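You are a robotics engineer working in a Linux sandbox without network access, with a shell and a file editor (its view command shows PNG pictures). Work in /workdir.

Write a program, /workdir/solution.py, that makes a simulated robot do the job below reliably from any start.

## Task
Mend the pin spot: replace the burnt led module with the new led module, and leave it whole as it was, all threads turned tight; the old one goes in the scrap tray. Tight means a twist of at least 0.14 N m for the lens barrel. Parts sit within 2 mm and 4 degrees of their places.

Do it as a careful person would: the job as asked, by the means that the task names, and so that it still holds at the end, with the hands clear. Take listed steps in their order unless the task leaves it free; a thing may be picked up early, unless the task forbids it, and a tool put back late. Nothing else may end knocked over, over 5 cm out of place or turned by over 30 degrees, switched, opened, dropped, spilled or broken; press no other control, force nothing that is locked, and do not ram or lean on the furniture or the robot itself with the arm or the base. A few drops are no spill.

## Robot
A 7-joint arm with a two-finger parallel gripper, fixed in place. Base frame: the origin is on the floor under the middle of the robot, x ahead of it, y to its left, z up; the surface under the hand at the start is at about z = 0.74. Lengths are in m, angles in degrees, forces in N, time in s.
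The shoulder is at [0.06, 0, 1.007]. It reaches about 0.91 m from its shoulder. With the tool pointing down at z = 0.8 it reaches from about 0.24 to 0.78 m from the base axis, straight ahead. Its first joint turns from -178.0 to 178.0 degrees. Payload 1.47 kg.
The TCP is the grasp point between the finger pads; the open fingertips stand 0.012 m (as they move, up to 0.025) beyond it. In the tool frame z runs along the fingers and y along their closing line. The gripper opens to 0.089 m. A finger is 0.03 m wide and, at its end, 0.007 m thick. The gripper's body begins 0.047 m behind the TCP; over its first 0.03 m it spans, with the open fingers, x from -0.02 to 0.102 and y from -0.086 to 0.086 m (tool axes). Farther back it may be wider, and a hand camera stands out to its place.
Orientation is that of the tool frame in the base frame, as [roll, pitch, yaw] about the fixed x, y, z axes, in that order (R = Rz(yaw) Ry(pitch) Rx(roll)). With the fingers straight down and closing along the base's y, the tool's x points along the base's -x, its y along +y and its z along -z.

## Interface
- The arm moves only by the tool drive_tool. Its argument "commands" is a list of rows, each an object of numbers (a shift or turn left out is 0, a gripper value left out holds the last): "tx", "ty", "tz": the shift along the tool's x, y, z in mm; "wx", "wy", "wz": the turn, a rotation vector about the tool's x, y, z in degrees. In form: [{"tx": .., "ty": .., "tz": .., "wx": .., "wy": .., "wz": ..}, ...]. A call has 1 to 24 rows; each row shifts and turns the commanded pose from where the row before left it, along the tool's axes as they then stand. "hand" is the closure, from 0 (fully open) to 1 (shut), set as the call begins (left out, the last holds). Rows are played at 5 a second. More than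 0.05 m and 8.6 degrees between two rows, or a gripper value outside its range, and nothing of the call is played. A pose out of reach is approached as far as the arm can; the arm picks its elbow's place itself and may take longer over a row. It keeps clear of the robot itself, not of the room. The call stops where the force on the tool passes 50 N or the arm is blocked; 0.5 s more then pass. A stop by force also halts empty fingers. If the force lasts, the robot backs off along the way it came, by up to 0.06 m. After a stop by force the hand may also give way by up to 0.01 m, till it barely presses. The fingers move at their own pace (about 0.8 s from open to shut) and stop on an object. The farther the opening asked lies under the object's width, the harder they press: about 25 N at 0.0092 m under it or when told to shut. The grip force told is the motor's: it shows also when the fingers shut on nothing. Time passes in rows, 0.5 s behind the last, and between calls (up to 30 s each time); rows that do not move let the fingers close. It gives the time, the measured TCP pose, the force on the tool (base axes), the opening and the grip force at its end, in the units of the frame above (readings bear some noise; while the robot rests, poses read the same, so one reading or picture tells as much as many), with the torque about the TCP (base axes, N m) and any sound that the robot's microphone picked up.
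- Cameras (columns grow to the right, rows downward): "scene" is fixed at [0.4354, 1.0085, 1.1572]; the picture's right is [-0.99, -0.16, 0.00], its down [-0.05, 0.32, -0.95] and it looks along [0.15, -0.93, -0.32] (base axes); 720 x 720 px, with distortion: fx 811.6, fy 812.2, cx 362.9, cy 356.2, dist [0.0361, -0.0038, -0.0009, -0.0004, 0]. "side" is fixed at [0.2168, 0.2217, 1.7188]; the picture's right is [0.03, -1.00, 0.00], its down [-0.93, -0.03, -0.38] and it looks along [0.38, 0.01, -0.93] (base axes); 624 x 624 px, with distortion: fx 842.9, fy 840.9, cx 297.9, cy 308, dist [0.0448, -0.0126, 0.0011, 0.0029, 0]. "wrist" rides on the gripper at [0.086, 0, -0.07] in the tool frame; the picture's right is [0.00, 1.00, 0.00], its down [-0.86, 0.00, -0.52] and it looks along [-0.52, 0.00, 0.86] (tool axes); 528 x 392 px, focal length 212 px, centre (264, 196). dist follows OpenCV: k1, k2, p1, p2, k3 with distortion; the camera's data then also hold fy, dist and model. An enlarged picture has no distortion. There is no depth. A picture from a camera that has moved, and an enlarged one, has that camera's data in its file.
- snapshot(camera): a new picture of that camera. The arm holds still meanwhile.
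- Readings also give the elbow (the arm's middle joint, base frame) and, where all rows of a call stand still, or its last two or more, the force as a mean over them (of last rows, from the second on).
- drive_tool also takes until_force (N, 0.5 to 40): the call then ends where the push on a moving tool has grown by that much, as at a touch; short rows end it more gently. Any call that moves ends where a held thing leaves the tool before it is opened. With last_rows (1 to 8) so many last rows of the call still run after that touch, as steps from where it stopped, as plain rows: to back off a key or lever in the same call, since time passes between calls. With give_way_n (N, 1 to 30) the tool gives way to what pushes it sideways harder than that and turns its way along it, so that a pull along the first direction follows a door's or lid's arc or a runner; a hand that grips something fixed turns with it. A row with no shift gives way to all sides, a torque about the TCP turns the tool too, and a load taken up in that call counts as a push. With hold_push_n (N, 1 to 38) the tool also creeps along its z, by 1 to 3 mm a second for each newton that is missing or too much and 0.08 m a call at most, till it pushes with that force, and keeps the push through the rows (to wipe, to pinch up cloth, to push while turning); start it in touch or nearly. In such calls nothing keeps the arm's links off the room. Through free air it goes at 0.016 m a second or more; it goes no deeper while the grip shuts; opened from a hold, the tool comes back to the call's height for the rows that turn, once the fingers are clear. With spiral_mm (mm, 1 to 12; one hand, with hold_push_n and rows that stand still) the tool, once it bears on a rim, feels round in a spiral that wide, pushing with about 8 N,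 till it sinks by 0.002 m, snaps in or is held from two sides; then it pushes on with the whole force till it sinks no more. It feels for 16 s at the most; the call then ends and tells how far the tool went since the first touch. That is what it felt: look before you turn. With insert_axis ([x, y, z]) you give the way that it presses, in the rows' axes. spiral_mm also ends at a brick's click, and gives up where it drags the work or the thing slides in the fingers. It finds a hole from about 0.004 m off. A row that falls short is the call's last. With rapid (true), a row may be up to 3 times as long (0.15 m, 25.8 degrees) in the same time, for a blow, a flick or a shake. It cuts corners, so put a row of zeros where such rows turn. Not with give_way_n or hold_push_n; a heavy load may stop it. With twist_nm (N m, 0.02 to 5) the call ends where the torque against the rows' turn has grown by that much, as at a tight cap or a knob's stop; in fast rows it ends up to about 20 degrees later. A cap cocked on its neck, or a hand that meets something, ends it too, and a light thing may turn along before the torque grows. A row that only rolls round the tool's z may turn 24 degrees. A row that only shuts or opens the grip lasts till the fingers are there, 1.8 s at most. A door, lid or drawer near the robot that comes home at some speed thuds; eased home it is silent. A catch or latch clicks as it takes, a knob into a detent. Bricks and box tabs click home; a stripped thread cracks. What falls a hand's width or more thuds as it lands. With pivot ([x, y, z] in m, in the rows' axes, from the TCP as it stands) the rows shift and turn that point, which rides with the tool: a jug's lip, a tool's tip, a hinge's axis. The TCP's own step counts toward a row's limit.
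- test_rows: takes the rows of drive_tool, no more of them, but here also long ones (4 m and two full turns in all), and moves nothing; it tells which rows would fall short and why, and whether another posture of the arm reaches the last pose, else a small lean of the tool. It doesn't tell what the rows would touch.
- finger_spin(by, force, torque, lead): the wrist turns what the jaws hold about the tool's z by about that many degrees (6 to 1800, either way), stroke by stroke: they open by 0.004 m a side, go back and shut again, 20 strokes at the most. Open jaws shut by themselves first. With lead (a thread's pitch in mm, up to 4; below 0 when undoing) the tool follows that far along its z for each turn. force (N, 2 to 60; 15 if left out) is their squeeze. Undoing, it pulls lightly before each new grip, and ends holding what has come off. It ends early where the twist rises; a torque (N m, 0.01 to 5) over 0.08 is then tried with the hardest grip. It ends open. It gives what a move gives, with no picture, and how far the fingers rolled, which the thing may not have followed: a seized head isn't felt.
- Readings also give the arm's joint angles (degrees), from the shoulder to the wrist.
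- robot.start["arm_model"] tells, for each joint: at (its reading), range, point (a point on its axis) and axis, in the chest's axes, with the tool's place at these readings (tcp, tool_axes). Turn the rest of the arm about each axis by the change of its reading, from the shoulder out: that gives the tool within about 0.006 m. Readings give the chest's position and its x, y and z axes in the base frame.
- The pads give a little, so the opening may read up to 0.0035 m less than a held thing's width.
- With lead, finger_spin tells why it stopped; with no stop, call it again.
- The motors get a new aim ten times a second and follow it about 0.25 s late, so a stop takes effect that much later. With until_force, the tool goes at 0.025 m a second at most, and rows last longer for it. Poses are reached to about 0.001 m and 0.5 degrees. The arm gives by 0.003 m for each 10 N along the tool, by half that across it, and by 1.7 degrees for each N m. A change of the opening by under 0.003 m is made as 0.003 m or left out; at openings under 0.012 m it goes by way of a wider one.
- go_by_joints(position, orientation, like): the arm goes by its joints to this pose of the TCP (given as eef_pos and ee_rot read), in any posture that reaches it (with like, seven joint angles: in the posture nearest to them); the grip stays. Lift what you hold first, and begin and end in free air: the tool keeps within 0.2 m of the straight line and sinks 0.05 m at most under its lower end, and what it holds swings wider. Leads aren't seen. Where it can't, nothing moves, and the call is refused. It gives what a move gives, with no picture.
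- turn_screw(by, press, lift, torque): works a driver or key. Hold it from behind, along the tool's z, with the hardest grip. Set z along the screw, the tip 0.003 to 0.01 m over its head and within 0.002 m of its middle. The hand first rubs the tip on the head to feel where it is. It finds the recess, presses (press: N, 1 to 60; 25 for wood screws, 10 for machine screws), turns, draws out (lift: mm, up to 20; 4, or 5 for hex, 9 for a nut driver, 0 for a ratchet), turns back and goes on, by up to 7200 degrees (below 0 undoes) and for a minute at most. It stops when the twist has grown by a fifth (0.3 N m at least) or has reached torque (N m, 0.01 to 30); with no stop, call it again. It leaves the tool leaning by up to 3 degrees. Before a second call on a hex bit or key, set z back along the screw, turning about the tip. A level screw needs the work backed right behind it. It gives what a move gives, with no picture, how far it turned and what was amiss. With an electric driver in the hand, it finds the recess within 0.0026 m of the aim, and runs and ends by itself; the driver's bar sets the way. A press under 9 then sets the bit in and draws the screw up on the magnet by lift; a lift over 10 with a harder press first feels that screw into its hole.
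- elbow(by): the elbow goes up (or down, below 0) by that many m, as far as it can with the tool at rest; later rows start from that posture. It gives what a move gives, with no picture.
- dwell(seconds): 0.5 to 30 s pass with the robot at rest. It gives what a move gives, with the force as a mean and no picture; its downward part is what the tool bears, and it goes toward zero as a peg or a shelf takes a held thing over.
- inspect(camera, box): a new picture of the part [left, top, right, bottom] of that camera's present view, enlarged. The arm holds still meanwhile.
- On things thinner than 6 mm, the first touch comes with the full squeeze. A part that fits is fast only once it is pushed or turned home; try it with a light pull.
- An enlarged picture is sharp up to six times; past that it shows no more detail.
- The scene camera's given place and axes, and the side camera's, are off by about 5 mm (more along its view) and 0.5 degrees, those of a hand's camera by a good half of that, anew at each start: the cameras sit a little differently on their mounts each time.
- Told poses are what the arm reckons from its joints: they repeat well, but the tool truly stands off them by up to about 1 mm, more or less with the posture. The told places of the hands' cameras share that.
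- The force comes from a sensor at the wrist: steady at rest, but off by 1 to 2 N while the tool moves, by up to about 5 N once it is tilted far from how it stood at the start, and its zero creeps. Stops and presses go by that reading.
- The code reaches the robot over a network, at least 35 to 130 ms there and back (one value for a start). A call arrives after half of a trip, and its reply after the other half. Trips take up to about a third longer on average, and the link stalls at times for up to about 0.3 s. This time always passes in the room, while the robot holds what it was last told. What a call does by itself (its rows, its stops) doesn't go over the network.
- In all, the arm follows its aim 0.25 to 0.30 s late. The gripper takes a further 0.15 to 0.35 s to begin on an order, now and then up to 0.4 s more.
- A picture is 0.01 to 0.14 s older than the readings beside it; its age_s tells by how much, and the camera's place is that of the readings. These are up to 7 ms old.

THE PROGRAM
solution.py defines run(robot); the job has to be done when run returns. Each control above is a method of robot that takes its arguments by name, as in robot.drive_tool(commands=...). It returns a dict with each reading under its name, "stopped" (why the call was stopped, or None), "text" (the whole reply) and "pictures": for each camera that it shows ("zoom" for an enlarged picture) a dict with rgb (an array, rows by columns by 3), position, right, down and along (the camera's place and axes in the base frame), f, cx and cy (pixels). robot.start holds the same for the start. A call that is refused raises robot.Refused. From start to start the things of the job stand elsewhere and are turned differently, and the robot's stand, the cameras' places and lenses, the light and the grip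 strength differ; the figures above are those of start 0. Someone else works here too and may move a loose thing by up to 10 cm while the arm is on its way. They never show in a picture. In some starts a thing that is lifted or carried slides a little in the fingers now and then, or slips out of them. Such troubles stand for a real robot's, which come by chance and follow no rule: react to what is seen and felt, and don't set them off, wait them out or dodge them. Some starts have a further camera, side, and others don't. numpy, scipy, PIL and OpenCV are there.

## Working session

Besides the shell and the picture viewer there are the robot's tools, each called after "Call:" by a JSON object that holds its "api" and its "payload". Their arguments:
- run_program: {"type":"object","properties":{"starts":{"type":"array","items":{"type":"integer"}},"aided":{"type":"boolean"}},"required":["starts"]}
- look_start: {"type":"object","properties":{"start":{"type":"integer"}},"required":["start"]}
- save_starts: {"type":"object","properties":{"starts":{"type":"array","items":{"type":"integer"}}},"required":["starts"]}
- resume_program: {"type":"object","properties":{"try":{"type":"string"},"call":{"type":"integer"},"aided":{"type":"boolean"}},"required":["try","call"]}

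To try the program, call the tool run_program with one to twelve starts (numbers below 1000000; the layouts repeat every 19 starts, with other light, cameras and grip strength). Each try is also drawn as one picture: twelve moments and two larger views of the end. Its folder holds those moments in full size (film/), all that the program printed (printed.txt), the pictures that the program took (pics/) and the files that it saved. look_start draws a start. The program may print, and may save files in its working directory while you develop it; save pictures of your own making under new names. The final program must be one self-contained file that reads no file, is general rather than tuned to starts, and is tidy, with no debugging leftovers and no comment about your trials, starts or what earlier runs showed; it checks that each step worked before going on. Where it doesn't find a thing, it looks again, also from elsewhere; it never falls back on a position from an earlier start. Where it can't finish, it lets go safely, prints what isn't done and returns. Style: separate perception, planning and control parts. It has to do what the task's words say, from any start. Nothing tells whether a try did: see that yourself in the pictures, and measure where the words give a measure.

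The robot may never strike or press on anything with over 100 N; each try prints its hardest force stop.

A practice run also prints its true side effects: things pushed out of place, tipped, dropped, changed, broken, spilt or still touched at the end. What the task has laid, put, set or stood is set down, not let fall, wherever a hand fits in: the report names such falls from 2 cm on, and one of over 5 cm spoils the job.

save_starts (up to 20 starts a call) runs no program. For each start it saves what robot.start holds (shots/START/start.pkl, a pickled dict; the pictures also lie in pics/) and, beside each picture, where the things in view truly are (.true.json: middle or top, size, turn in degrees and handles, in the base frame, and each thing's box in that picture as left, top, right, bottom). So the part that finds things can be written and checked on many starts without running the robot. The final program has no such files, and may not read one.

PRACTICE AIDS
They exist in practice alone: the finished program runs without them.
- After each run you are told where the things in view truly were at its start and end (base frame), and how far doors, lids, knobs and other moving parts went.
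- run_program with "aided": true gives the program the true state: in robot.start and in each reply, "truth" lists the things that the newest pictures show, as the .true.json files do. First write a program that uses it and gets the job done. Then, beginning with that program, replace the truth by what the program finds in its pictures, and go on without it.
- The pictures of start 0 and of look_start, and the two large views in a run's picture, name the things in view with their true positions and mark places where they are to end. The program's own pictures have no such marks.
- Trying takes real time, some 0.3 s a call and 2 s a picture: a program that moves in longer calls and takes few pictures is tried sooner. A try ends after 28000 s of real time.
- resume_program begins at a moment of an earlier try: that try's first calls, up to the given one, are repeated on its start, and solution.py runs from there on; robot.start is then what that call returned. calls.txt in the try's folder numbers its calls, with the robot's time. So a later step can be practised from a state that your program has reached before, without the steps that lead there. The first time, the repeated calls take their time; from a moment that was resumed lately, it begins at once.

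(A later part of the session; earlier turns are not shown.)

```bash
cd /workdir; ls; ls dev; wc -l dev/sol.py; sed -n 1,420p dev/sol.py
```

```text
dev
pics
runs
shots
solution.py
start0
v
L.py
_a.py
_b.py
_c.py
_d.py
_e.py
_f.py
base.py
build.sh
collect.py
data.py
drop.py
ed.py
ev.py
fit0.py
flip.py
flipcheck.py
ident.py
logs.py
mont.py
mounts.pkl
rings.py
shapefit.py
sol.py
stackcheck.py
summ.py
twist.py
wrap.py
1448 dev/sol.py
"""Mend the pin spot: swap its burnt led module for the new one and close it up again.

Perception finds the things in pictures of the wrist camera, planning picks grasps, free
spots and paths over a height map, control drives the arm, and Job puts the steps together.
Lengths are in m and angles in degrees unless a comment says otherwise.
"""
from dataclasses import dataclass

import cv2
import numpy as np
from scipy.optimize import least_squares
from scipy.spatial.transform import Rotation


class Setback(Exception):
    """A step went wrong in a way that a fresh look and another try may put right."""


class Failure(Exception):
    """The job cannot go on."""


# ======================================================================================
# Geometry
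# ======================================================================================

UP = np.array([0.0, 0.0, 1.0])


def unit(vectors):
    return vectors / np.linalg.norm(vectors, axis=-1, keepdims=True)


def wrap(angle):
    return (angle + 180) % 360 - 180


def turn(x=0.0, y=0.0, z=0.0):
    """The matrix of a rotation vector."""
    return Rotation.from_rotvec([x, y, z], degrees=True).as_matrix()


def turn_vector(axes):
    return Rotation.from_matrix(axes).as_rotvec(degrees=True)


def circle(radius, height, count):
    angle = np.linspace(0, 2 * np.pi, count, endpoint=False)
    return np.c_[radius * np.cos(angle), radius * np.sin(angle), np.full(count, height)]


def rectangle(size, height):
    corners = np.array([[-1, -1], [1, -1], [1, 1], [-1, 1]]) * np.array(size) / 2
    return np.c_[corners, np.full(4, height)]


def lattice(xs, ys, zs):
    return np.stack(np.meshgrid(xs, ys, zs, indexing="ij"), axis=-1).reshape(-1, 3)


class Pose:
    """A frame: its origin and its axes as columns."""

    def __init__(self, point, axes=np.eye(3)):
        self.point = np.array(point, float)
        self.axes = axes

    def __matmul__(self, other):
        return Pose(self.carry(other.point), self.axes @ other.axes)

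    def inverse(self):
        return Pose(-self.point @ self.axes, self.axes.T)

    def carry(self, points):
        return self.point + points @ self.axes.T

    def local(self, points):
        return (points - self.point) @ self.axes

    def shifted(self, step):
        return Pose(self.point + step, self.axes)

    def raised(self, height):
        return self.shifted(height * UP)

    @property
    def axis(self):
        return self.axes[:, 2]

    @property
    def tilt(self):
        return np.degrees(np.arccos(np.clip(self.axis[2], -1, 1)))


def apart(first, second):
    """The level distance between two points."""
    return np.linalg.norm(first[:2] - second[:2])


# ======================================================================================
# The things of the job
# ======================================================================================

class Shape:
    """A body of revolution about z, given in mm as (radius, height) corners.

    profiles outline its section, rings are the circles that show as edges, and walls
    (radius, from, to) are the cylinders whose flanks show against the background.
    """

    CELL = 0.25

    def __init__(self, profiles, rings, walls):
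        self.profiles = [np.array(profile, float) for profile in profiles]
        self.rings = np.array(rings, float).reshape(-1, 2)
        self.walls = np.array(walls, float).reshape(-1, 3)
        section = np.zeros((400, 600), np.uint8)
        for profile in self.profiles:
            cv2.fillPoly(section, [np.int32(profile[:, ::-1] / self.CELL + [10.5, 0.5])], 1)
        self.section = cv2.erode(section, np.ones((3, 3), np.uint8)) > 0
        self.hull = np.vstack([circle(r, h, 24) for r, h in np.vstack(self.profiles) / 1000])

    def with_on_top(self, other, height):
        """This shape with another one standing in it at that height."""
        rise = 1000 * height
        return Shape(self.profiles + [profile + [0, rise] for profile in other.profiles],
                     np.vstack([self.rings, other.rings + [0, rise]]),
                     np.vstack([self.walls, other.walls + [0, rise, rise]]))

    def visible(self, points, eye):
        steps = np.geomspace(0.0008, 0.07, 22)[:, None, None]
        cells = (points + steps * unit(eye - points)) * 1000 / self.CELL
        rows = np.clip(np.hypot(cells[..., 0], cells[..., 1]) + 0.5, 0, 399).astype(int)
        columns = np.clip(cells[..., 2] + 10.5, 0, 599).astype(int)
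        return ~self.section[rows, columns].any(axis=0)

    def edges(self, eye, gap):
        """Points on the edges that are seen from eye, and the edges' directions there."""
        points = [circle(r, h, int(2 * np.pi * r / gap)) for r, h in self.rings / 1000]
        directions = [unit(np.cross(UP, ring)) for ring in points]
        distance, heading = np.hypot(*eye[:2]), np.arctan2(eye[1], eye[0])
        for radius, low, high in self.walls / 1000:
            if distance > 1.3 * radius:
                angles = heading + np.array([-1, 1]) * np.arccos(radius / distance)
                heights = np.arange(low + gap / 2, high, gap)
                for x, y in zip(radius * np.cos(angles), radius * np.sin(angles)):
                    points.append(lattice(x, y, heights))
                    directions.append(np.tile(UP, (len(heights), 1)))
        points, directions = np.vstack(points), np.vstack(directions)
        seen = self.visible(points, eye)
        return points[seen], directions[seen]


@dataclass(frozen=True, eq=False)
class Part:
    """A round part of the lamp. Its frame lies in the middle of its foot, z to its top."""

    name: str
    shape: Shape
    radius: float
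    height: float
    wall: tuple         # the heights between which the fingers can hold it
    grip: float         # the TCP's height over its foot in an upright grasp
    seat: float         # its foot's height over the table once it is put into the lamp
    entry: float        # how far over the seat its foot meets the part below
    scorched: bool = False

    def middle(self, pose):
        return pose.carry(UP * self.height / 2)

    def resting(self, point, axes):
        """The part's pose with its middle over the point and its lowest edge level with it."""
        pose = Pose(point - axes[:, 2] * self.height / 2, axes)
        return pose.raised(point[2] - pose.carry(self.shape.hull)[:, 2].min())


MODULE_SHAPE = Shape(
    [[(0, 0), (17, 0), (18, 1), (18, 13), (17, 14), (0, 14)]],
    rings=[(17, 0), (18, 0.9), (18, 2.8), (18, 13.1), (17.05, 14.1), (8, 14.3)],
    walls=[(18, 1, 13)])
CUP_SHAPE = Shape(
    [[(18.5, 0), (22, 0), (22, 26), (18.9, 26), (18.7, 19.1), (8.7, 4), (18.5, 4)]],
    rings=[(22.05, -0.2), (18.4, 0.8), (18.4, 3.8), (8.8, 4), (18.6, 19.3), (18.9, 26.2), (22.1, 26)],
    walls=[(22.1, 0, 26)])
LENS_SHAPE = Shape(
    [[(0, 9), (16.5, 9), (16.5, 0), (17.8, 0), (17.8, 6), (22, 6), (22, 15.2), (16.6, 15.2), (0, 20)]],
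    rings=[(16.4, 0), (16.4, 7), (17.8, 6), (21.9, 6.1), (22, 15.2), (16.6, 15.1)],
    walls=[(17.8, 0, 6), (22, 6, 15)])
BARREL_SHAPE = Shape(
    [[(24, 0), (27, 0), (27, 54.5), (26, 55.7), (19.3, 55.7), (19.3, 49), (24, 49)]],
    rings=[(24, 0), (26.9, 0.5), (26.9, 54.7), (26, 55.7), (19.3, 55.7)],
    walls=[(27.15, 2, 54)])
BODY_SHAPE = Shape(
    [[(0, 0), (27, 0), (27, 50.2), (22, 50.2), (22, 58), (18.7, 58), (18.7, 54), (0, 54)]],
    rings=[(27.1, 50.3), (22.2, 58.2), (18.8, 58.4)],
    walls=[])

BURNT = Part("burnt led module", MODULE_SHAPE, 0.018, 0.014, (0.002, 0.013), 0.030, 0.054, 0.004,
             scorched=True)
NEW = Part("new led module", MODULE_SHAPE, 0.018, 0.014, (0.002, 0.013), 0.030, 0.054, 0.004)
CUP = Part("reflector cup", CUP_SHAPE, 0.022, 0.026, (0.0, 0.026), 0.029, 0.064, 0.004)
LENS = Part("mounted lens", LENS_SHAPE, 0.022, 0.020, (0.006, 0.015), 0.0305, 0.084, 0.006)
BARREL = Part("lens barrel", BARREL_SHAPE, 0.027, 0.056, (0.015, 0.054), 0.040, 0.057, 0.047)

TIGHT_SEAT = 0.051      # the barrel's foot over the table when it is screwed home
TIGHT_TWIST = 0.14      # N m
THREAD_LEAD = 0.002
PLATE_SIZE, PLATE_HEIGHT = (0.13, 0.13), 0.008
TRAY_SIZE, TRAY_HEIGHT, TRAY_FLOOR = (0.12, 0.09), 0.025, 0.004


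# ======================================================================================
# Perception
# ======================================================================================

NOMINAL_MOUNT = Pose([0.086, 0, -0.0705], turn(y=-31.13) @ turn(z=90))


def sample(image, pixels):
    pixels = np.atleast_2d(pixels.astype(np.float32))
    pixels = pixels if pixels.ndim == 3 else pixels[None]
    return cv2.remap(image, pixels[..., 0], pixels[..., 1], cv2.INTER_LINEAR)


def doubled_angles(vectors):
    """The vectors with their angles doubled and lengths squared: opposite ones come out alike."""
    a, b = vectors[..., 0], vectors[..., 1]
    return np.stack([a * a - b * b, 2 * a * b], axis=-1).astype(np.float32)


class View:
    """A picture of the wrist camera, with its geometry and its edges."""

    def __init__(self, picture, tool, mount):
        self.tool, self.camera = tool, tool @ mount
        self.focal, self.centre = picture["f"], np.array([picture["cx"], picture["cy"]])
        self.rgb = cv2.GaussianBlur(np.asarray(picture["rgb"], np.float32), (0, 0), 0.6) + 3
        self.size = np.array(self.rgb.shape[1::-1])
        tone = cv2.GaussianBlur(np.sqrt(self.rgb), (0, 0), 0.8)
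        self.dx = cv2.Sobel(tone, cv2.CV_32F, 1, 0) / 8
        self.dy = cv2.Sobel(tone, cv2.CV_32F, 0, 1) / 8
        power = (self.dx ** 2 + self.dy ** 2).sum(axis=2)
        self.grain = max(0.03, float(np.sqrt(np.percentile(power, 40))))
        doubled = doubled_angles(np.stack([self.dx, self.dy], axis=-1)).sum(axis=2)
        self.edge_field = doubled / (power + (3 * self.grain) ** 2)[..., None]

    def project(self, points):
        local = self.camera.local(points)
        return self.centre + self.focal * local[..., :2] / np.maximum(local[..., 2:], 1e-3)

    def point_at(self, pixel, height):
        ray = self.camera.axes @ np.r_[(pixel - self.centre) / self.focal, 1]
        return self.camera.point + ray * (height - self.camera.point[2]) / ray[2]

    def contains(self, pixels):
        return ((pixels > 3) & (pixels < self.size - 4)).all(axis=-1)

    def read(self, mask, points):
        """Whether each of the points is seen on the mask."""
        return sample(mask.astype(np.float32), self.project(points)) > 0.5

    def table_mask(self, table_colour):
        ratio = np.log(self.rgb / table_colour)
        brightness, fading = ratio.mean(axis=2), ratio[..., 0] - ratio[..., 2]
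        blueness = np.log(table_colour[2] / table_colour[0])
        return (fading < 0.45 * blueness) & (brightness > -0.75) & (brightness < 0.45)

    def tray_mask(self):
        return self.rgb[..., 0] > 1.45 * self.rgb[..., 1:].max(axis=2)

    def outline(self, shape, pose, gap=0.002):
        """The shape's edge points in view: in its own frame, as pixels, and their normals."""
        points, directions = shape.edges(pose.local(self.camera.point), gap)
        pixels = self.project(pose.carry(points))
        along = unit(self.project(pose.carry(points + 1e-4 * directions)) - pixels)
        spacing = 0.7 * gap * self.focal / np.linalg.norm(pose.point - self.camera.point)
        keep = np.unique(pixels // spacing @ [1, 1e4], return_index=True)[1]    # none twice over
        keep = keep[self.contains(pixels[keep])]
        return points[keep], pixels[keep], along[keep, ::-1] * [-1, 1]

    def agreement(self, pixels, normals):
        """1 at pixels on a clear edge with that normal, 0 off edges, -1 on edges square to it."""
        return (sample(self.edge_field, pixels)[0] * doubled_angles(normals)).sum(axis=1)

    def nearest_edges(self, pixels, normals, reach):
        """The edge within reach along each normal, and how clear it is (0 to 1)."""
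        offsets = np.arange(-reach - 1, reach + 1.01, 0.5)
        line = pixels[:, None] + offsets[:, None] * normals[:, None]
        dx, dy = sample(self.dx, line), sample(self.dy, line)
        nx, ny = normals[:, 0, None, None], normals[:, 1, None, None]
        across = np.linalg.norm(dx * nx + dy * ny, axis=2)
        along = np.linalg.norm(dy * nx - dx * ny, axis=2)[:, 1:-1]
        before, here, after = across[:, :-2], across[:, 1:-1], across[:, 2:]
        peak = (here >= before) & (here > after) & (here > 2 * along)
        nearness = np.exp(-0.5 * (offsets[1:-1] / reach) ** 2)
        best = np.arange(len(pixels)), (peak * nearness * here / (here + 4 * self.grain)).argmax(1)
        bend = np.maximum(2 * here[best] - before[best] - after[best], 1e-6)
        offset = offsets[1:-1][best[1]] + np.clip((after[best] - before[best]) / bend, -1, 1) / 4
        clarity = peak[best] * here[best] ** 2 / (here[best] ** 2 + (3 * self.grain) ** 2)
        return pixels + offset[:, None] * normals, clarity


@dataclass
class Fit:
    pose: Pose
    quality: float = 0.0    # the share of the shape's edge points that the pictures bear out
    count: int = 0          # the number of those points in view

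    def evidence(self, chance):
        """How many more edge points are borne out than would be by chance."""
        return (self.quality - chance) * self.count


def slide_onto_edges(view, shape, pose, reach):
    """Shifts the pose level, by up to reach, to where its outline meets the most edges."""
    points, pixels, normals = view.outline(shape, pose, gap=0.003)
    if len(points) < 20:
        return Fit(pose)
    middle = pose.carry(points.mean(axis=0))
    scale = view.focal / np.linalg.norm(middle - view.camera.point)
    stride = max(1, int(0.0006 * scale))
    span = stride * (int(reach * scale / stride) + 1)
    field = cv2.GaussianBlur(view.edge_field, (0, 0), 0.6 * stride)
    field = cv2.copyMakeBorder(field, span, span, span, span, cv2.BORDER_CONSTANT)
    votes = 0
    for (u, v), direction in zip(np.int32(pixels + 0.5), doubled_angles(normals)):
        votes = votes + field[v:v + 2 * span + 1:stride, u:u + 2 * span + 1:stride] @ direction
    row, column = np.unravel_index(votes.argmax(), votes.shape)
    pixel = view.project(middle) + stride * np.array([column, row]) - span
    step = view.point_at(pixel, middle[2]) - middle
    return Fit(pose.shifted(step), votes.max() / len(points), len(points))


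def settle_on_edges(views, shape, pose, freedoms):
    """Fits the first so many of x, y, z and the two tilts to the edges near the outline."""

    def moved(change):
        change = np.r_[change, np.zeros(5 - freedoms)]
        return Pose(pose.point + change[:3] / 1000, pose.axes @ turn(*change[3:]))

    def misfit(change):
        trial = moved(change)
        return np.concatenate([clarity * ((view.project(trial.carry(points)) - found) * normals).sum(1)
                               for view, points, normals, found, clarity in matches])

    for reach in (6, 4, 2.5, 2):
        matches = []
        for view in views:
            points, pixels, normals = view.outline(shape, pose)
            if len(points) < 20:
                return Fit(pose)
            matches.append((view, points, normals, *view.nearest_edges(pixels, normals, reach)))
        solution = least_squares(misfit, np.zeros(freedoms), loss="cauchy", f_scale=reach / 4,
                                 max_nfev=8)
        pose = moved(solution.x)
    clarity = np.concatenate([match[-1] for match in matches])
    closeness = clarity * (np.abs(solution.fun) <= 1.2 * clarity)
    agreement = np.concatenate([view.agreement(view.project(pose.carry(points)), normals)
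                                for view, points, normals, *_ in matches])
    return Fit(pose, float(np.mean([closeness, agreement])), len(clarity))


def fit_shape(views, shape, guesses, reach, freedoms=5, keep=4):
    """The best fit of the shape to the views, starting within reach of the guesses."""
    fits = []
    for view in views:
        rough = [slide_onto_edges(view, shape, guess, reach) for guess in guesses]
        for start in sorted(rough, key=lambda fit: -fit.evidence(0.2))[:keep]:
            fit = settle_on_edges([view], shape, start.pose, freedoms)
            fits.append(fit if len(views) == 1 else settle_on_edges(views, shape, fit.pose, freedoms))
    return max(fits, key=lambda fit: fit.evidence(0.45))


def looks_scorched(views, part, pose):
    """Whether the part's wall and rim are brown."""
    points = np.vstack([circle(part.radius, np.mean(part.wall), 24),
                        circle(0.9 * part.radius, part.wall[1] + 0.0013, 24)])
    colours = []
    for view in views:
        seen = points[part.shape.visible(points, pose.local(view.camera.point))]
        colours.extend(sample(view.rgb, view.project(pose.carry(seen)))[0])
    red, _, blue = np.median(colours, axis=0)
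    return red > 1.3 * blue


def find_part(views, part, guesses, reach, keep=4):
    """The part's pose, or None if the views do not show it near the guesses."""
    fit = fit_shape(views, part.shape, guesses, reach, keep=keep)
    if fit.quality > 0.62 and looks_scorched(views, part, fit.pose) == part.scorched:
        return fit.pose
    return None


def find_lamp(view, stack, guess):
    """The foot of the lamp's axis, or None if the view does not show the whole stack in it."""
    shapes = [BODY_SHAPE]
    for part in stack:
        shapes.append(shapes[-1].with_on_top(part.shape, part.seat))
    fits = [fit_shape([view], shape, [Pose(guess)], 0.015, freedoms=2) for shape in shapes[-2:]]
    best = max(fits, key=lambda fit: fit.evidence(0.3))
    return best.pose.point if best is fits[-1] and best.quality > 0.33 else None


def all_attitudes():
    """Axes for a part that may lie any way up."""
    yield np.eye(3)
    yield turn(y=180)
    for tilt, count in ((20, 8), (45, 12), (70, 16), (90, 24), (110, 16), (135, 12), (160, 8)):
        for heading in np.linspace(0, 360, count, endpoint=False):
            yield turn(z=heading) @ turn(y=tilt)


def calibrate_mount(views, barrel):
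    """The camera's place on the hand and the barrel's pose, from views all round the barrel.

    Gives None if the views do not agree.
    """
    top = UP * BARREL.height
    guesses = [barrel.raised(height) for height in np.arange(-0.008, 0.009, 0.002)]
    fits = [fit_shape([view], BARREL.shape, guesses, 0.015, freedoms=3) for view in views]
```

```bash
cd /workdir; sed -n 420,900p dev/sol.py
```

```text
    fits = [fit_shape([view], BARREL.shape, guesses, 0.015, freedoms=3) for view in views]
    sightings = [view.camera.local(fit.pose.carry(top)) for view, fit in zip(views, fits)]

    def unpack(values):
        return (NOMINAL_MOUNT @ Pose(values[:3] / 1000, turn(*values[3:6])),
                barrel.shifted(np.r_[values[6:], 0] / 1000))

    def misfit(values):
        mount, pose = unpack(values)
        errors = []
        for view, seen in zip(views, sightings):
            error = 1000 * ((view.tool @ mount).local(pose.carry(top)) - seen)
            errors.extend(error - 0.7 * (error @ unit(seen)) * unit(seen))  # depth is less sure
        return np.r_[errors, values[:3] * 0.04, values[3:6] * 0.5]

    solution = least_squares(misfit, np.zeros(8))
    if min(fit.quality for fit in fits) < 0.45 or np.abs(solution.fun).max() > 0.8:
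        return None
    return unpack(solution.x)


class Grid:
    """Maps of the table top: rows run along x, columns along y."""

    ORIGIN, CELL, SHAPE = np.array([0.1, -0.6]), 0.0025, (400, 560)

    @classmethod
    def points(cls, height):
        xs, ys = (start + cls.CELL * np.arange(n) for start, n in zip(cls.ORIGIN, cls.SHAPE))
        return lattice(xs, ys, height).reshape(*cls.SHAPE, 3)

    @classmethod
    def cells(cls, points):
        cells = np.int32(np.round((points[..., :2] - cls.ORIGIN) / cls.CELL))
        return np.clip(cells, 0, np.array(cls.SHAPE) - 1)

    @classmethod
    def read(cls, grid, points):
        cells = cls.cells(points)
        return grid[cells[..., 0], cells[..., 1]]

    @classmethod
    def cover(cls, points):
        """The cells under the points' convex hull."""
        mask = np.zeros(cls.SHAPE, np.uint8)
        cv2.fillConvexPoly(mask, cv2.convexHull(cls.cells(points)[:, ::-1].copy()), 1)
        return mask > 0

    @classmethod
    def depth(cls, mask):
        """How far inside the mask each cell lies."""
        return cv2.distanceTransform(mask.astype(np.uint8), cv2.DIST_L2, 5) * cls.CELL

    @classmethod
    def opened(cls, mask, radius):
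        """The mask without whatever is too narrow for a disc of that radius."""
        return cls.depth(cls.depth(mask) <= radius) <= radius + cls.CELL


def find_rectangle(inside, outside, size, table):
    """The pose of a rectangle of inside cells bordered by outside cells, or None."""
    maps = [mask[::2, ::2].astype(np.float32) for mask in (inside, outside)]
    steps = 2 * Grid.CELL * np.arange(-24, 25)
    offsets = lattice(steps, steps, 0).reshape(len(steps), len(steps), 3)
    best, pose = 1.3, None
    for heading in np.arange(0, 180, 3):
        beyond = (np.abs(offsets @ turn(z=heading))[..., :2] - np.array(size) / 2).max(axis=2)
        kernels = beyond < 0, (beyond > 0) & (beyond < 0.015)
        score = sum(cv2.filter2D(cells, -1, np.float32(kernel / kernel.sum()))
                    for cells, kernel in zip(maps, kernels))
        if score.max() > best:
            cell = np.array(np.unravel_index(score.argmax(), score.shape))
            best = score.max()
            pose = Pose(np.r_[Grid.ORIGIN + 2 * Grid.CELL * cell, table], turn(z=heading))
    return pose


class Scene:
    """What is known of the table and the things on it."""

    def __init__(self, table):
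        self.table = table
        self.table_colour = None
        self.lamp = None
        self.tray = None
        self.parts = {}         # the poses of the parts whose places are known
        self.clutter = np.zeros(Grid.SHAPE, bool)       # neither bare table nor a known thing
        self.unseen = np.ones(Grid.SHAPE, bool)

    def seat(self, part):
        return Pose(self.lamp.point).raised(part.seat)

    def stack(self):
        """The parts that stand in the lamp, from the bottom up."""
        inside = [part for part, pose in self.parts.items()
                  if apart(pose.point, self.lamp.point) < 0.015 and pose.tilt < 20]
        return sorted(inside, key=lambda part: part.middle(self.seat(part))[2])

    def admits(self, part, pose):
        """Whether the part can be there: neither sunk into the lamp nor inside another part."""
        if part is BARREL:      # it is hollow and goes over all of them
            return True
        middle = part.middle(pose)
        sunk = part.middle(self.seat(part))[2] - middle[2] > 0.004
        return not (sunk and apart(middle, self.lamp.point) < 0.015) and all(
            np.linalg.norm(other.middle(place) - middle) > 0.008 for other, place in self.parts.items())

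    def move_lamp(self, point):
        step = (point - self.lamp.point) * [1, 1, 0]
        for part in self.stack():
            self.parts[part] = self.parts[part].shifted(step)
        self.lamp = self.lamp.shifted(step)

    def solids(self, without=None):
        """The corner points of each known convex thing."""
        yield self.lamp.carry(np.vstack([rectangle(PLATE_SIZE, h) for h in (0, PLATE_HEIGHT)]))
        yield self.lamp.carry(np.vstack([circle(0.041, h, 24) for h in (0, TIGHT_SEAT)]))
        yield self.lamp.carry(circle(0.022, NEW.seat + NEW.entry, 24))
        yield self.tray.carry(np.vstack([rectangle(TRAY_SIZE, h) for h in (0, TRAY_HEIGHT)]))
        for part, pose in self.parts.items():
            if part is not without:
                yield pose.carry(part.shape.hull)

    def update(self, views):
        """Takes in overview pictures. Tells whether they show the lamp and the tray."""
        ground, rim = Grid.points(self.table), Grid.points(self.table + 0.7 * TRAY_HEIGHT)
        if self.table_colour is None:
            near = lattice(np.arange(0.35, 0.7, 0.01), np.arange(-0.3, 0.5, 0.01), self.table)
            self.table_colour = np.median(sample(views[0].rgb, views[0].project(near))[0], axis=0)
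        bare = np.any([view.read(view.table_mask(self.table_colour), ground) for view in views], 0)
        red = np.any([view.read(view.tray_mask(), rim) for view in views], axis=0) & ~bare
        lamp = find_rectangle(~bare & ~red, bare | red, PLATE_SIZE, self.table)
        tray = find_rectangle(red, ~red, TRAY_SIZE, self.table)
        if lamp is None or tray is None:
            return False
        self.tray = tray
        if self.lamp is None:
            self.lamp = lamp
            self.parts = {part: self.seat(part) for part in (BURNT, CUP, LENS)}
            self.parts[BARREL] = Pose(lamp.point).raised(TIGHT_SEAT)
        elif apart(lamp.point, self.lamp.point) > 0.012:
            self.move_lamp(lamp.point)
        self.lamp = Pose(self.lamp.point, lamp.axes)
        self.parts = {part: pose for part, pose in self.parts.items()
                      if bare[Grid.cover(pose.carry(part.shape.hull))].mean() < 0.6}
        beyond = [~view.contains(view.project(ground)) for view in views]
        explained = np.all([view.read(self.silhouettes(view), ground) | cells
                            for view, cells in zip(views, beyond)], axis=0)
        self.unseen = np.all(beyond, axis=0)
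        self.clutter = Grid.opened(~bare & ~explained, 0.004)
        return True

    def silhouettes(self, view):
        mask = np.zeros(view.rgb.shape[:2], np.uint8)
        for corners in self.solids():
            cv2.fillConvexPoly(mask, cv2.convexHull(np.int32(view.project(corners) + 0.5)), 1)
        return cv2.dilate(mask, np.ones((7, 7), np.uint8))

    def small_clutter(self):
        return self.clutter & ~Grid.opened(self.clutter, 0.04)

    def note(self, part, pose):
        """Records where a part is; the clutter round it was the part itself."""
        self.parts[part] = pose
        near = np.linalg.norm((Grid.points(0) - part.middle(pose))[..., :2], axis=2) < 0.06
        self.clutter &= ~(near & self.small_clutter())

    def strays(self):
        """Where unknown things of a part's size lie, the free-standing ones first."""
        count, labels = cv2.connectedComponents(self.small_clutter().astype(np.uint8))
        attached = Grid.depth(~Grid.opened(self.clutter, 0.04) & ~self.unseen) < 0.01
        points = Grid.points(self.table)
        blobs = [labels == label for label in range(1, count)]
        blobs = [blob for blob in blobs if 2e-4 < blob.sum() * Grid.CELL ** 2 < 80e-4]
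        blobs.sort(key=lambda blob: (attached[blob].any(), -blob.sum()))
        return [points[blob].mean(axis=0) for blob in blobs]


# ======================================================================================
# Planning
# ======================================================================================

SHOULDER = np.array([0.06, 0.0, 1.007])
FULL_OPENING = 0.089
SPINS = np.arange(-160, 161, 10)    # the tool's yaw from the arm's heading, within the wrist's range
HOME_YAW = 135
FRONT_EDGE = 0.3                    # what is not table nearer than this is the floor before it
STEEP = 62                          # the pitch of a grasp from which a part gets a quarter turn
PITCH_RANGE = (-33, 63)             # above 0 the camera goes up, below 0 toward the table


def heading(point):
    return np.degrees(np.arctan2(point[1] - SHOULDER[1], point[0] - SHOULDER[0]))


def tool_axes(yaw, pitch=0.0):
    return turn(z=yaw) @ turn(x=180) @ turn(y=pitch)


def yaw_of(tool):
    """The tool's yaw, counted so that turning between two of them suits the wrist."""
    yaw = np.degrees(np.arctan2(tool.axes[0, 1], -tool.axes[1, 1]))
    return heading(tool.point) + wrap(yaw - heading(tool.point))


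def is_steep(tool):
    return tool.tilt < 135


def wrist_of(tool):
    """Where the arm's wrist stands for this pose of the tool."""
    outward = turn(z=heading(tool.point))[:, 0]
    return tool.point - 0.247 * tool.axis - 0.076 * unit(outward - (outward @ tool.axis) * tool.axis)


def reachable(tool):
    """Whether the arm gets there; for a steep tool, with the forearm well over the table."""
    spin = abs(yaw_of(tool) - heading(tool.point))
    if is_steep(tool):
        return 0.42 < apart(tool.point, SHOULDER) < 0.59 and spin < 22
    return 0.23 < np.linalg.norm(wrist_of(tool) - SHOULDER) < 0.64 and spin < 163


def fingertip(opening):
    """How far the fingertips stand beyond the TCP."""
    return np.interp(opening, [0.02, 0.036, 0.044, 0.054, 0.07, 0.089],
                     [0.025, 0.0243, 0.0234, 0.022, 0.0185, 0.012])


def hand_points(opening):
    """Points on the fingers, the gripper's body, the camera and the wrist, in the tool frame."""
    points = []
    for back, thickness in ((0, 0.007), (0.016, 0.015), (0.03, 0.028), (0.05, 0.04)):
        across = opening / 2 + np.linspace(0, thickness, 4)
        points.append(lattice(np.linspace(-0.015, 0.015, 5), np.r_[across, -across],
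                              fingertip(opening) - back))
    points.append(lattice(np.linspace(-0.02, 0.02, 5), np.linspace(-0.086, 0.086, 19), -0.047))
    points.append(lattice(np.linspace(0.02, 0.105, 9), np.linspace(-0.05, 0.05, 11), [-0.047, -0.09]))
    points += [circle(0.047, height, 24) for height in (-0.077, -0.11, -0.15, -0.2, -0.25)]
    return np.vstack(points)


def blend(start, goal, share):
    """The tool pose that share of the way from start to goal."""
    yaws = np.array([yaw_of(start), yaw_of(goal)])
    leans = np.array([turn_vector(tool_axes(yaw).T @ pose.axes) for yaw, pose in zip(yaws, (start, goal))])
    weights = np.array([1 - share, share])
    return Pose(weights @ [start.point, goal.point], tool_axes(weights @ yaws) @ turn(*weights @ leans))


def pad_place(part, pose, axes, later):
    """The TCP at which the pads hold most of the part's wall, or None if they hold too little.

    The fingertips keep off what the part rests on, and off the table that it will rest on
    once it is turned by later about the closing line.
    """
    middle = Pose(part.middle(pose), axes)
    wall = middle.local(pose.carry(lattice(0, 0, np.linspace(*part.wall, 20))))
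    hull = middle.local(pose.carry(part.shape.hull))
    tips = lattice(np.arange(-0.03, 0.03, 0.001), 0, np.arange(-0.02, 0.022, 0.001))
    for up in (axes[2], (axes @ turn(y=later))[2]):
        tips = tips[tips @ up - 0.015 * abs(up[0]) > (hull @ up).min() + 0.0025]
    offsets = wall - tips[:, None]
    held = ((np.abs(offsets[..., 0]) < 0.014) & (offsets[..., 2] < 0) & (offsets[..., 2] > -0.03)).mean(1)
    if not len(tips) or held.max() < 0.2:
        return None
    best = np.argmax(held - 10 * np.linalg.norm(tips - [0, 0, 0.012], axis=1))
    return middle.carry(tips[best] - fingertip(2 * part.radius) * UP)


def resting_pitches(axis):
    """(tilt, tool pitch) for each way in which a part held with this axis can be set down.

    The axis is in the tool frame. Upright comes first and upside down last.
    """
    angle = np.degrees(np.arctan2(axis[0], -axis[2]))
    options = [(abs(tilt), wrap(angle - tilt)) for tilt in (0, -90, 90, 180)]
    return [option for option in options if PITCH_RANGE[0] <= option[1] <= PITCH_RANGE[1]]


class Planner:
    """Grasps, free spots and paths over a height map of the scene."""

    def __init__(self, scene, without=None):
        self.scene = scene
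        # Unknown things are as tall as the barrel at least; wide ones lean back like a tent.
        heights = scene.clutter * np.clip(2.75 * Grid.depth(scene.clutter), 0.06, 0.28)
        hollow = Grid.cover(scene.tray.carry(rectangle(np.array(TRAY_SIZE) - 0.012, 0)))
        for corners in scene.solids(without):
            top = corners[:, 2].max() - scene.table
            solid = Grid.cover(corners) * top
            if np.isclose(top, TRAY_HEIGHT):
                solid[hollow] = TRAY_FLOOR
            heights = np.maximum(heights, solid)
        self.room = Grid.depth((heights == 0) & ~scene.unseen)
        heights[Grid.points(0)[..., 0] < FRONT_EDGE] = 0
        self.close, self.wide = (cv2.dilate(np.float32(heights), np.ones((size, size), np.uint8))
                                 for size in (3, 9))

    def clearance(self, points, heights):
        return (points[:, 2] - self.scene.table - Grid.read(heights, points)).min()

    def cost(self, tool, opening, yaw):
        """Low for a tool pose that is roomy and near the wished yaw; infinite if it won't do."""
        housing = wrist_of(tool) + np.vstack([circle(0.02, -0.05, 8), circle(0.055, -0.025, 16)])
        points = np.vstack([tool.carry(hand_points(opening)), housing])
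        if not reachable(tool) or self.clearance(points, self.close) < 0.001:
            return np.inf
        cramped = self.clearance(points, self.wide) < 0.001
        return abs(yaw_of(tool) - yaw) + 150 * cramped + 300 * (not reachable(tool.raised(0.07)))

    def route(self, start, goal, body, margin):
        """Poses from start to goal, or to over it, that keep the body margin over everything."""
        length = max(apart(start.point, goal.point), 0.003 * abs(yaw_of(goal) - yaw_of(start)),
                     0.003 * abs(goal.tilt - start.tilt))
        shares = np.linspace(0, 1, 3 * int(length / 0.03 + 1) + 1)
        poses = [blend(start, goal, share) for share in shares]
        lifts = np.array([max(0, margin - self.clearance(pose.carry(body), self.wide)) for pose in poses])
        slack = np.maximum(np.abs(shares[:, None] - shares) - shares[3], 0) * length
        eased = (lifts - slack).max(axis=1)
        return [pose.raised(lift) for pose, lift in zip(poses[::3], eased[::3])] + [goal.raised(lifts[-1])]

    def viewpoint(self, point, yaw):
        """A tool pose at the point, or as near it as the arm reaches, with room for the hand."""
        while not reachable(Pose(point + 0.03 * UP, tool_axes(heading(point)))):
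            inward = -turn(z=heading(point))[:, 0]
            point = point + 0.01 * inward * np.sign(apart(point, SHOULDER) - 0.45)
        tools = [Pose(point, tool_axes(heading(point) + spin)) for spin in SPINS]
        hand = hand_points(FULL_OPENING)
        return min(tools, key=lambda tool: abs(yaw_of(tool) - yaw)
                   + 5000 * max(0, 0.015 - self.clearance(tool.carry(hand), self.wide)))

    def grasp(self, part, pose, yaw):
        """The tool pose and opening for taking the part; a tipped one so that it can be righted."""
        options = []
        for axes, pitch in self.grasp_axes(pose):
            axis = pose.axis @ axes
            for tilt, later in resting_pitches(axis):
                point = (pose.carry(part.grip * UP) if -axis[2] > 0.999
                         else pad_place(part, pose, axes, later - pitch))
                if point is None:
                    continue
                for gap in (0.016, 0.007):
                    tool, opening = Pose(point, axes), 2 * part.radius + gap
                    cost = self.cost(tool, opening, yaw) + 100 * (gap < 0.01)
                    options.append((cost + 20 * tilt + 15 * abs(pitch), tool, opening))
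        cost, tool, opening = min(options, key=lambda option: option[0], default=(np.inf, None, None))
        if np.isinf(cost):
            raise Setback(f"there is no room to grasp the {part.name}")
        return tool, opening

    @staticmethod
    def grasp_axes(pose):
        """Tool axes whose closing line is square to the part's axis, with their pitches."""
        if abs(pose.tilt - 90) > 60:
            lean = Rotation.align_vectors([pose.axis * np.sign(pose.axis[2])], [UP])[0].as_matrix()
            pitches = (0, -20, 20) if pose.tilt < 90 else (0, -20, 20, STEEP)
            return [(lean @ tool_axes(heading(pose.point) + spin, pitch), pitch)
                    for spin in SPINS for pitch in pitches]
        along = np.degrees(np.arctan2(pose.axis[1], pose.axis[0]))
        return [(tool_axes(yaw, pitch), pitch) for yaw in (along, along + 180)
                for pitch in (0, -20, 20, 40, STEEP)]

    def placing(self, part, held, point, tilt, pitch, yaw):
        """(cost, tool pose) for setting the held part down on the point.

        A part that has to lie on its side gets its top toward the robot, ready to be righted.
        """
        options = [(np.inf, None)]
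        for spin in SPINS:
            axes = tool_axes(heading(point) + spin, pitch)
            pose = part.resting(point, axes @ held.axes)
            if tilt != 90 or pose.axis @ turn(z=heading(point))[:, 0] < -0.9:
                tool = pose @ held.inverse()
                options.append((self.cost(tool, 2 * part.radius + 0.012, yaw), tool))
        return min(options, key=lambda option: option[0])

    def free_spot(self, part, held, near, yaw):
        """A bare spot near that point where the held part can be set down, and the tool pose."""
        spots = Grid.points(self.scene.table)[::6, ::6].reshape(-1, 3)
        distance = np.linalg.norm((spots - SHOULDER)[:, :2], axis=1)
        spots = spots[(Grid.read(self.room, spots) > 0.075) & (distance > 0.33) & (distance < 0.64)]
        spots = sorted(spots, key=lambda spot: apart(spot, near))[::3]
        for tilt, pitch in resting_pitches(held.axis):
            for spot in spots:
                if tilt == 0 or self.suits_righting(spot):
                    cost, tool = self.placing(part, held, spot, tilt, pitch, yaw)
                    if cost < 300:
                        return spot, tool
        raise Setback(f"there is no room to set the {part.name} down")

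    def suits_righting(self, spot):
        """Whether a part at the spot, or a little off it, can be taken with a steep grasp."""
        return all(self.cost(Pose(point, tool_axes(heading(spot), STEEP)), FULL_OPENING, heading(spot)) < 100
                   for point in spot + circle(0.02, 0.024, 4))

    def stroke(self, point):
        """The yaws between which the hand can turn freely at the barrel, lower one first."""
        hand = hand_points(2 * BARREL.radius + 0.012)
        for low, high in ((40, 160), (-160, -40), (70, 160), (-160, -70), (110, 160), (-160, -110)):
            tools = [Pose(point, tool_axes(heading(point) + spin)) for spin in range(low, high + 1, 10)]
            if min(self.clearance(tool.carry(hand), self.close) for tool in tools) > 0.008:
                return heading(point) + low, heading(point) + high
        raise Setback("there is no room to turn the lens barrel")


# ======================================================================================
# Control
# ======================================================================================

class Slipped(Setback):
    """The held part left the fingers."""


class Arm:
    """Drives the tool through poses, works the fingers and takes pictures."""

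    def __init__(self, robot):
        self.robot = robot
        self.mount = NOMINAL_MOUNT
        self.wide_view = None
        self.read(robot.start)
        self.aim = self.pose

    def read(self, reply):
        axes = Rotation.from_euler("xyz", reply["ee_rot"], degrees=True).as_matrix()
        self.pose = Pose(reply["eef_pos"], axes)
        self.force, self.torque = np.array(reply["ft_force"]), np.array(reply["ft_torque"])
        self.opening, self.squeeze = reply["gripper_width"], reply["gripper_force"]
        self.joints = reply["joint angles"]

    @property
    def twisted(self):
        """Whether the arm has strayed so far from its unfolded posture that it loses reach."""
        return abs(self.joints[2]) > 50 or abs(self.joints[4]) > 90

    def unfold(self, point, spin):
        """Goes to the point in a posture that leaves the wrist room to turn both ways."""
        joints = [heading(point), -10, 0, 100, 0, 90, -spin]
        self.read(self.robot.go_by_joints(position=list(point), like=joints,
                                          orientation=[180, 0, heading(point) + spin]))
        self.aim = self.pose

    def play(self, rows, **options):
        """Plays rows and tells whether they were cut short."""
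        reply = self.robot.drive_tool(commands=rows, **options)
        self.read(reply)
        if reply["stopped"] or "out of reach" in reply["text"]:
            self.aim = self.pose
            if "left the tool" in (reply["stopped"] or ""):
                raise Slipped("the part slipped out of the fingers")
            return True
        return False

    def drive(self, poses, step=0.04, sweep=8.0, pause=0, rest=0, **options):
        """Goes through the poses after pause still rows; tells whether it was cut short."""
        rows, last = [{"tz": 0.0}] * pause, self.aim
        for pose in poses:
            shift, twist = pose.point - last.point, turn_vector(last.axes.T @ pose.axes)
            count = int(np.ceil(max(np.linalg.norm(shift) / step, np.linalg.norm(twist) / sweep) - 1e-3))
            for index in range(count):
                row = np.r_[1000 * shift @ last.axes @ turn(*twist * index / count), twist] / count
                rows.append(dict(zip(("tx", "ty", "tz", "wx", "wy", "wz"), row.tolist())))
            last = pose
        rows += [{"tz": 0.0}] * (rest if rows else 1)
        for first in range(0, len(rows), 24):
            if self.play(rows[first:first + 24], **options):
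                return True
        self.aim = last
        return False

    def glide(self, poses, **options):
        """Moves through free air and comes to rest."""
        if self.drive(poses, rest=1, **options):
            raise Setback("the arm was stopped on its way")
        self.aim = blend(self.aim, self.pose, 0.3)

    def feel(self, height, force=4.0, step=0.002):
        """Moves straight up or down by height, unless it meets something; tells whether it did."""
        return self.drive([self.aim.raised(height)], step=step, until_force=force)
```

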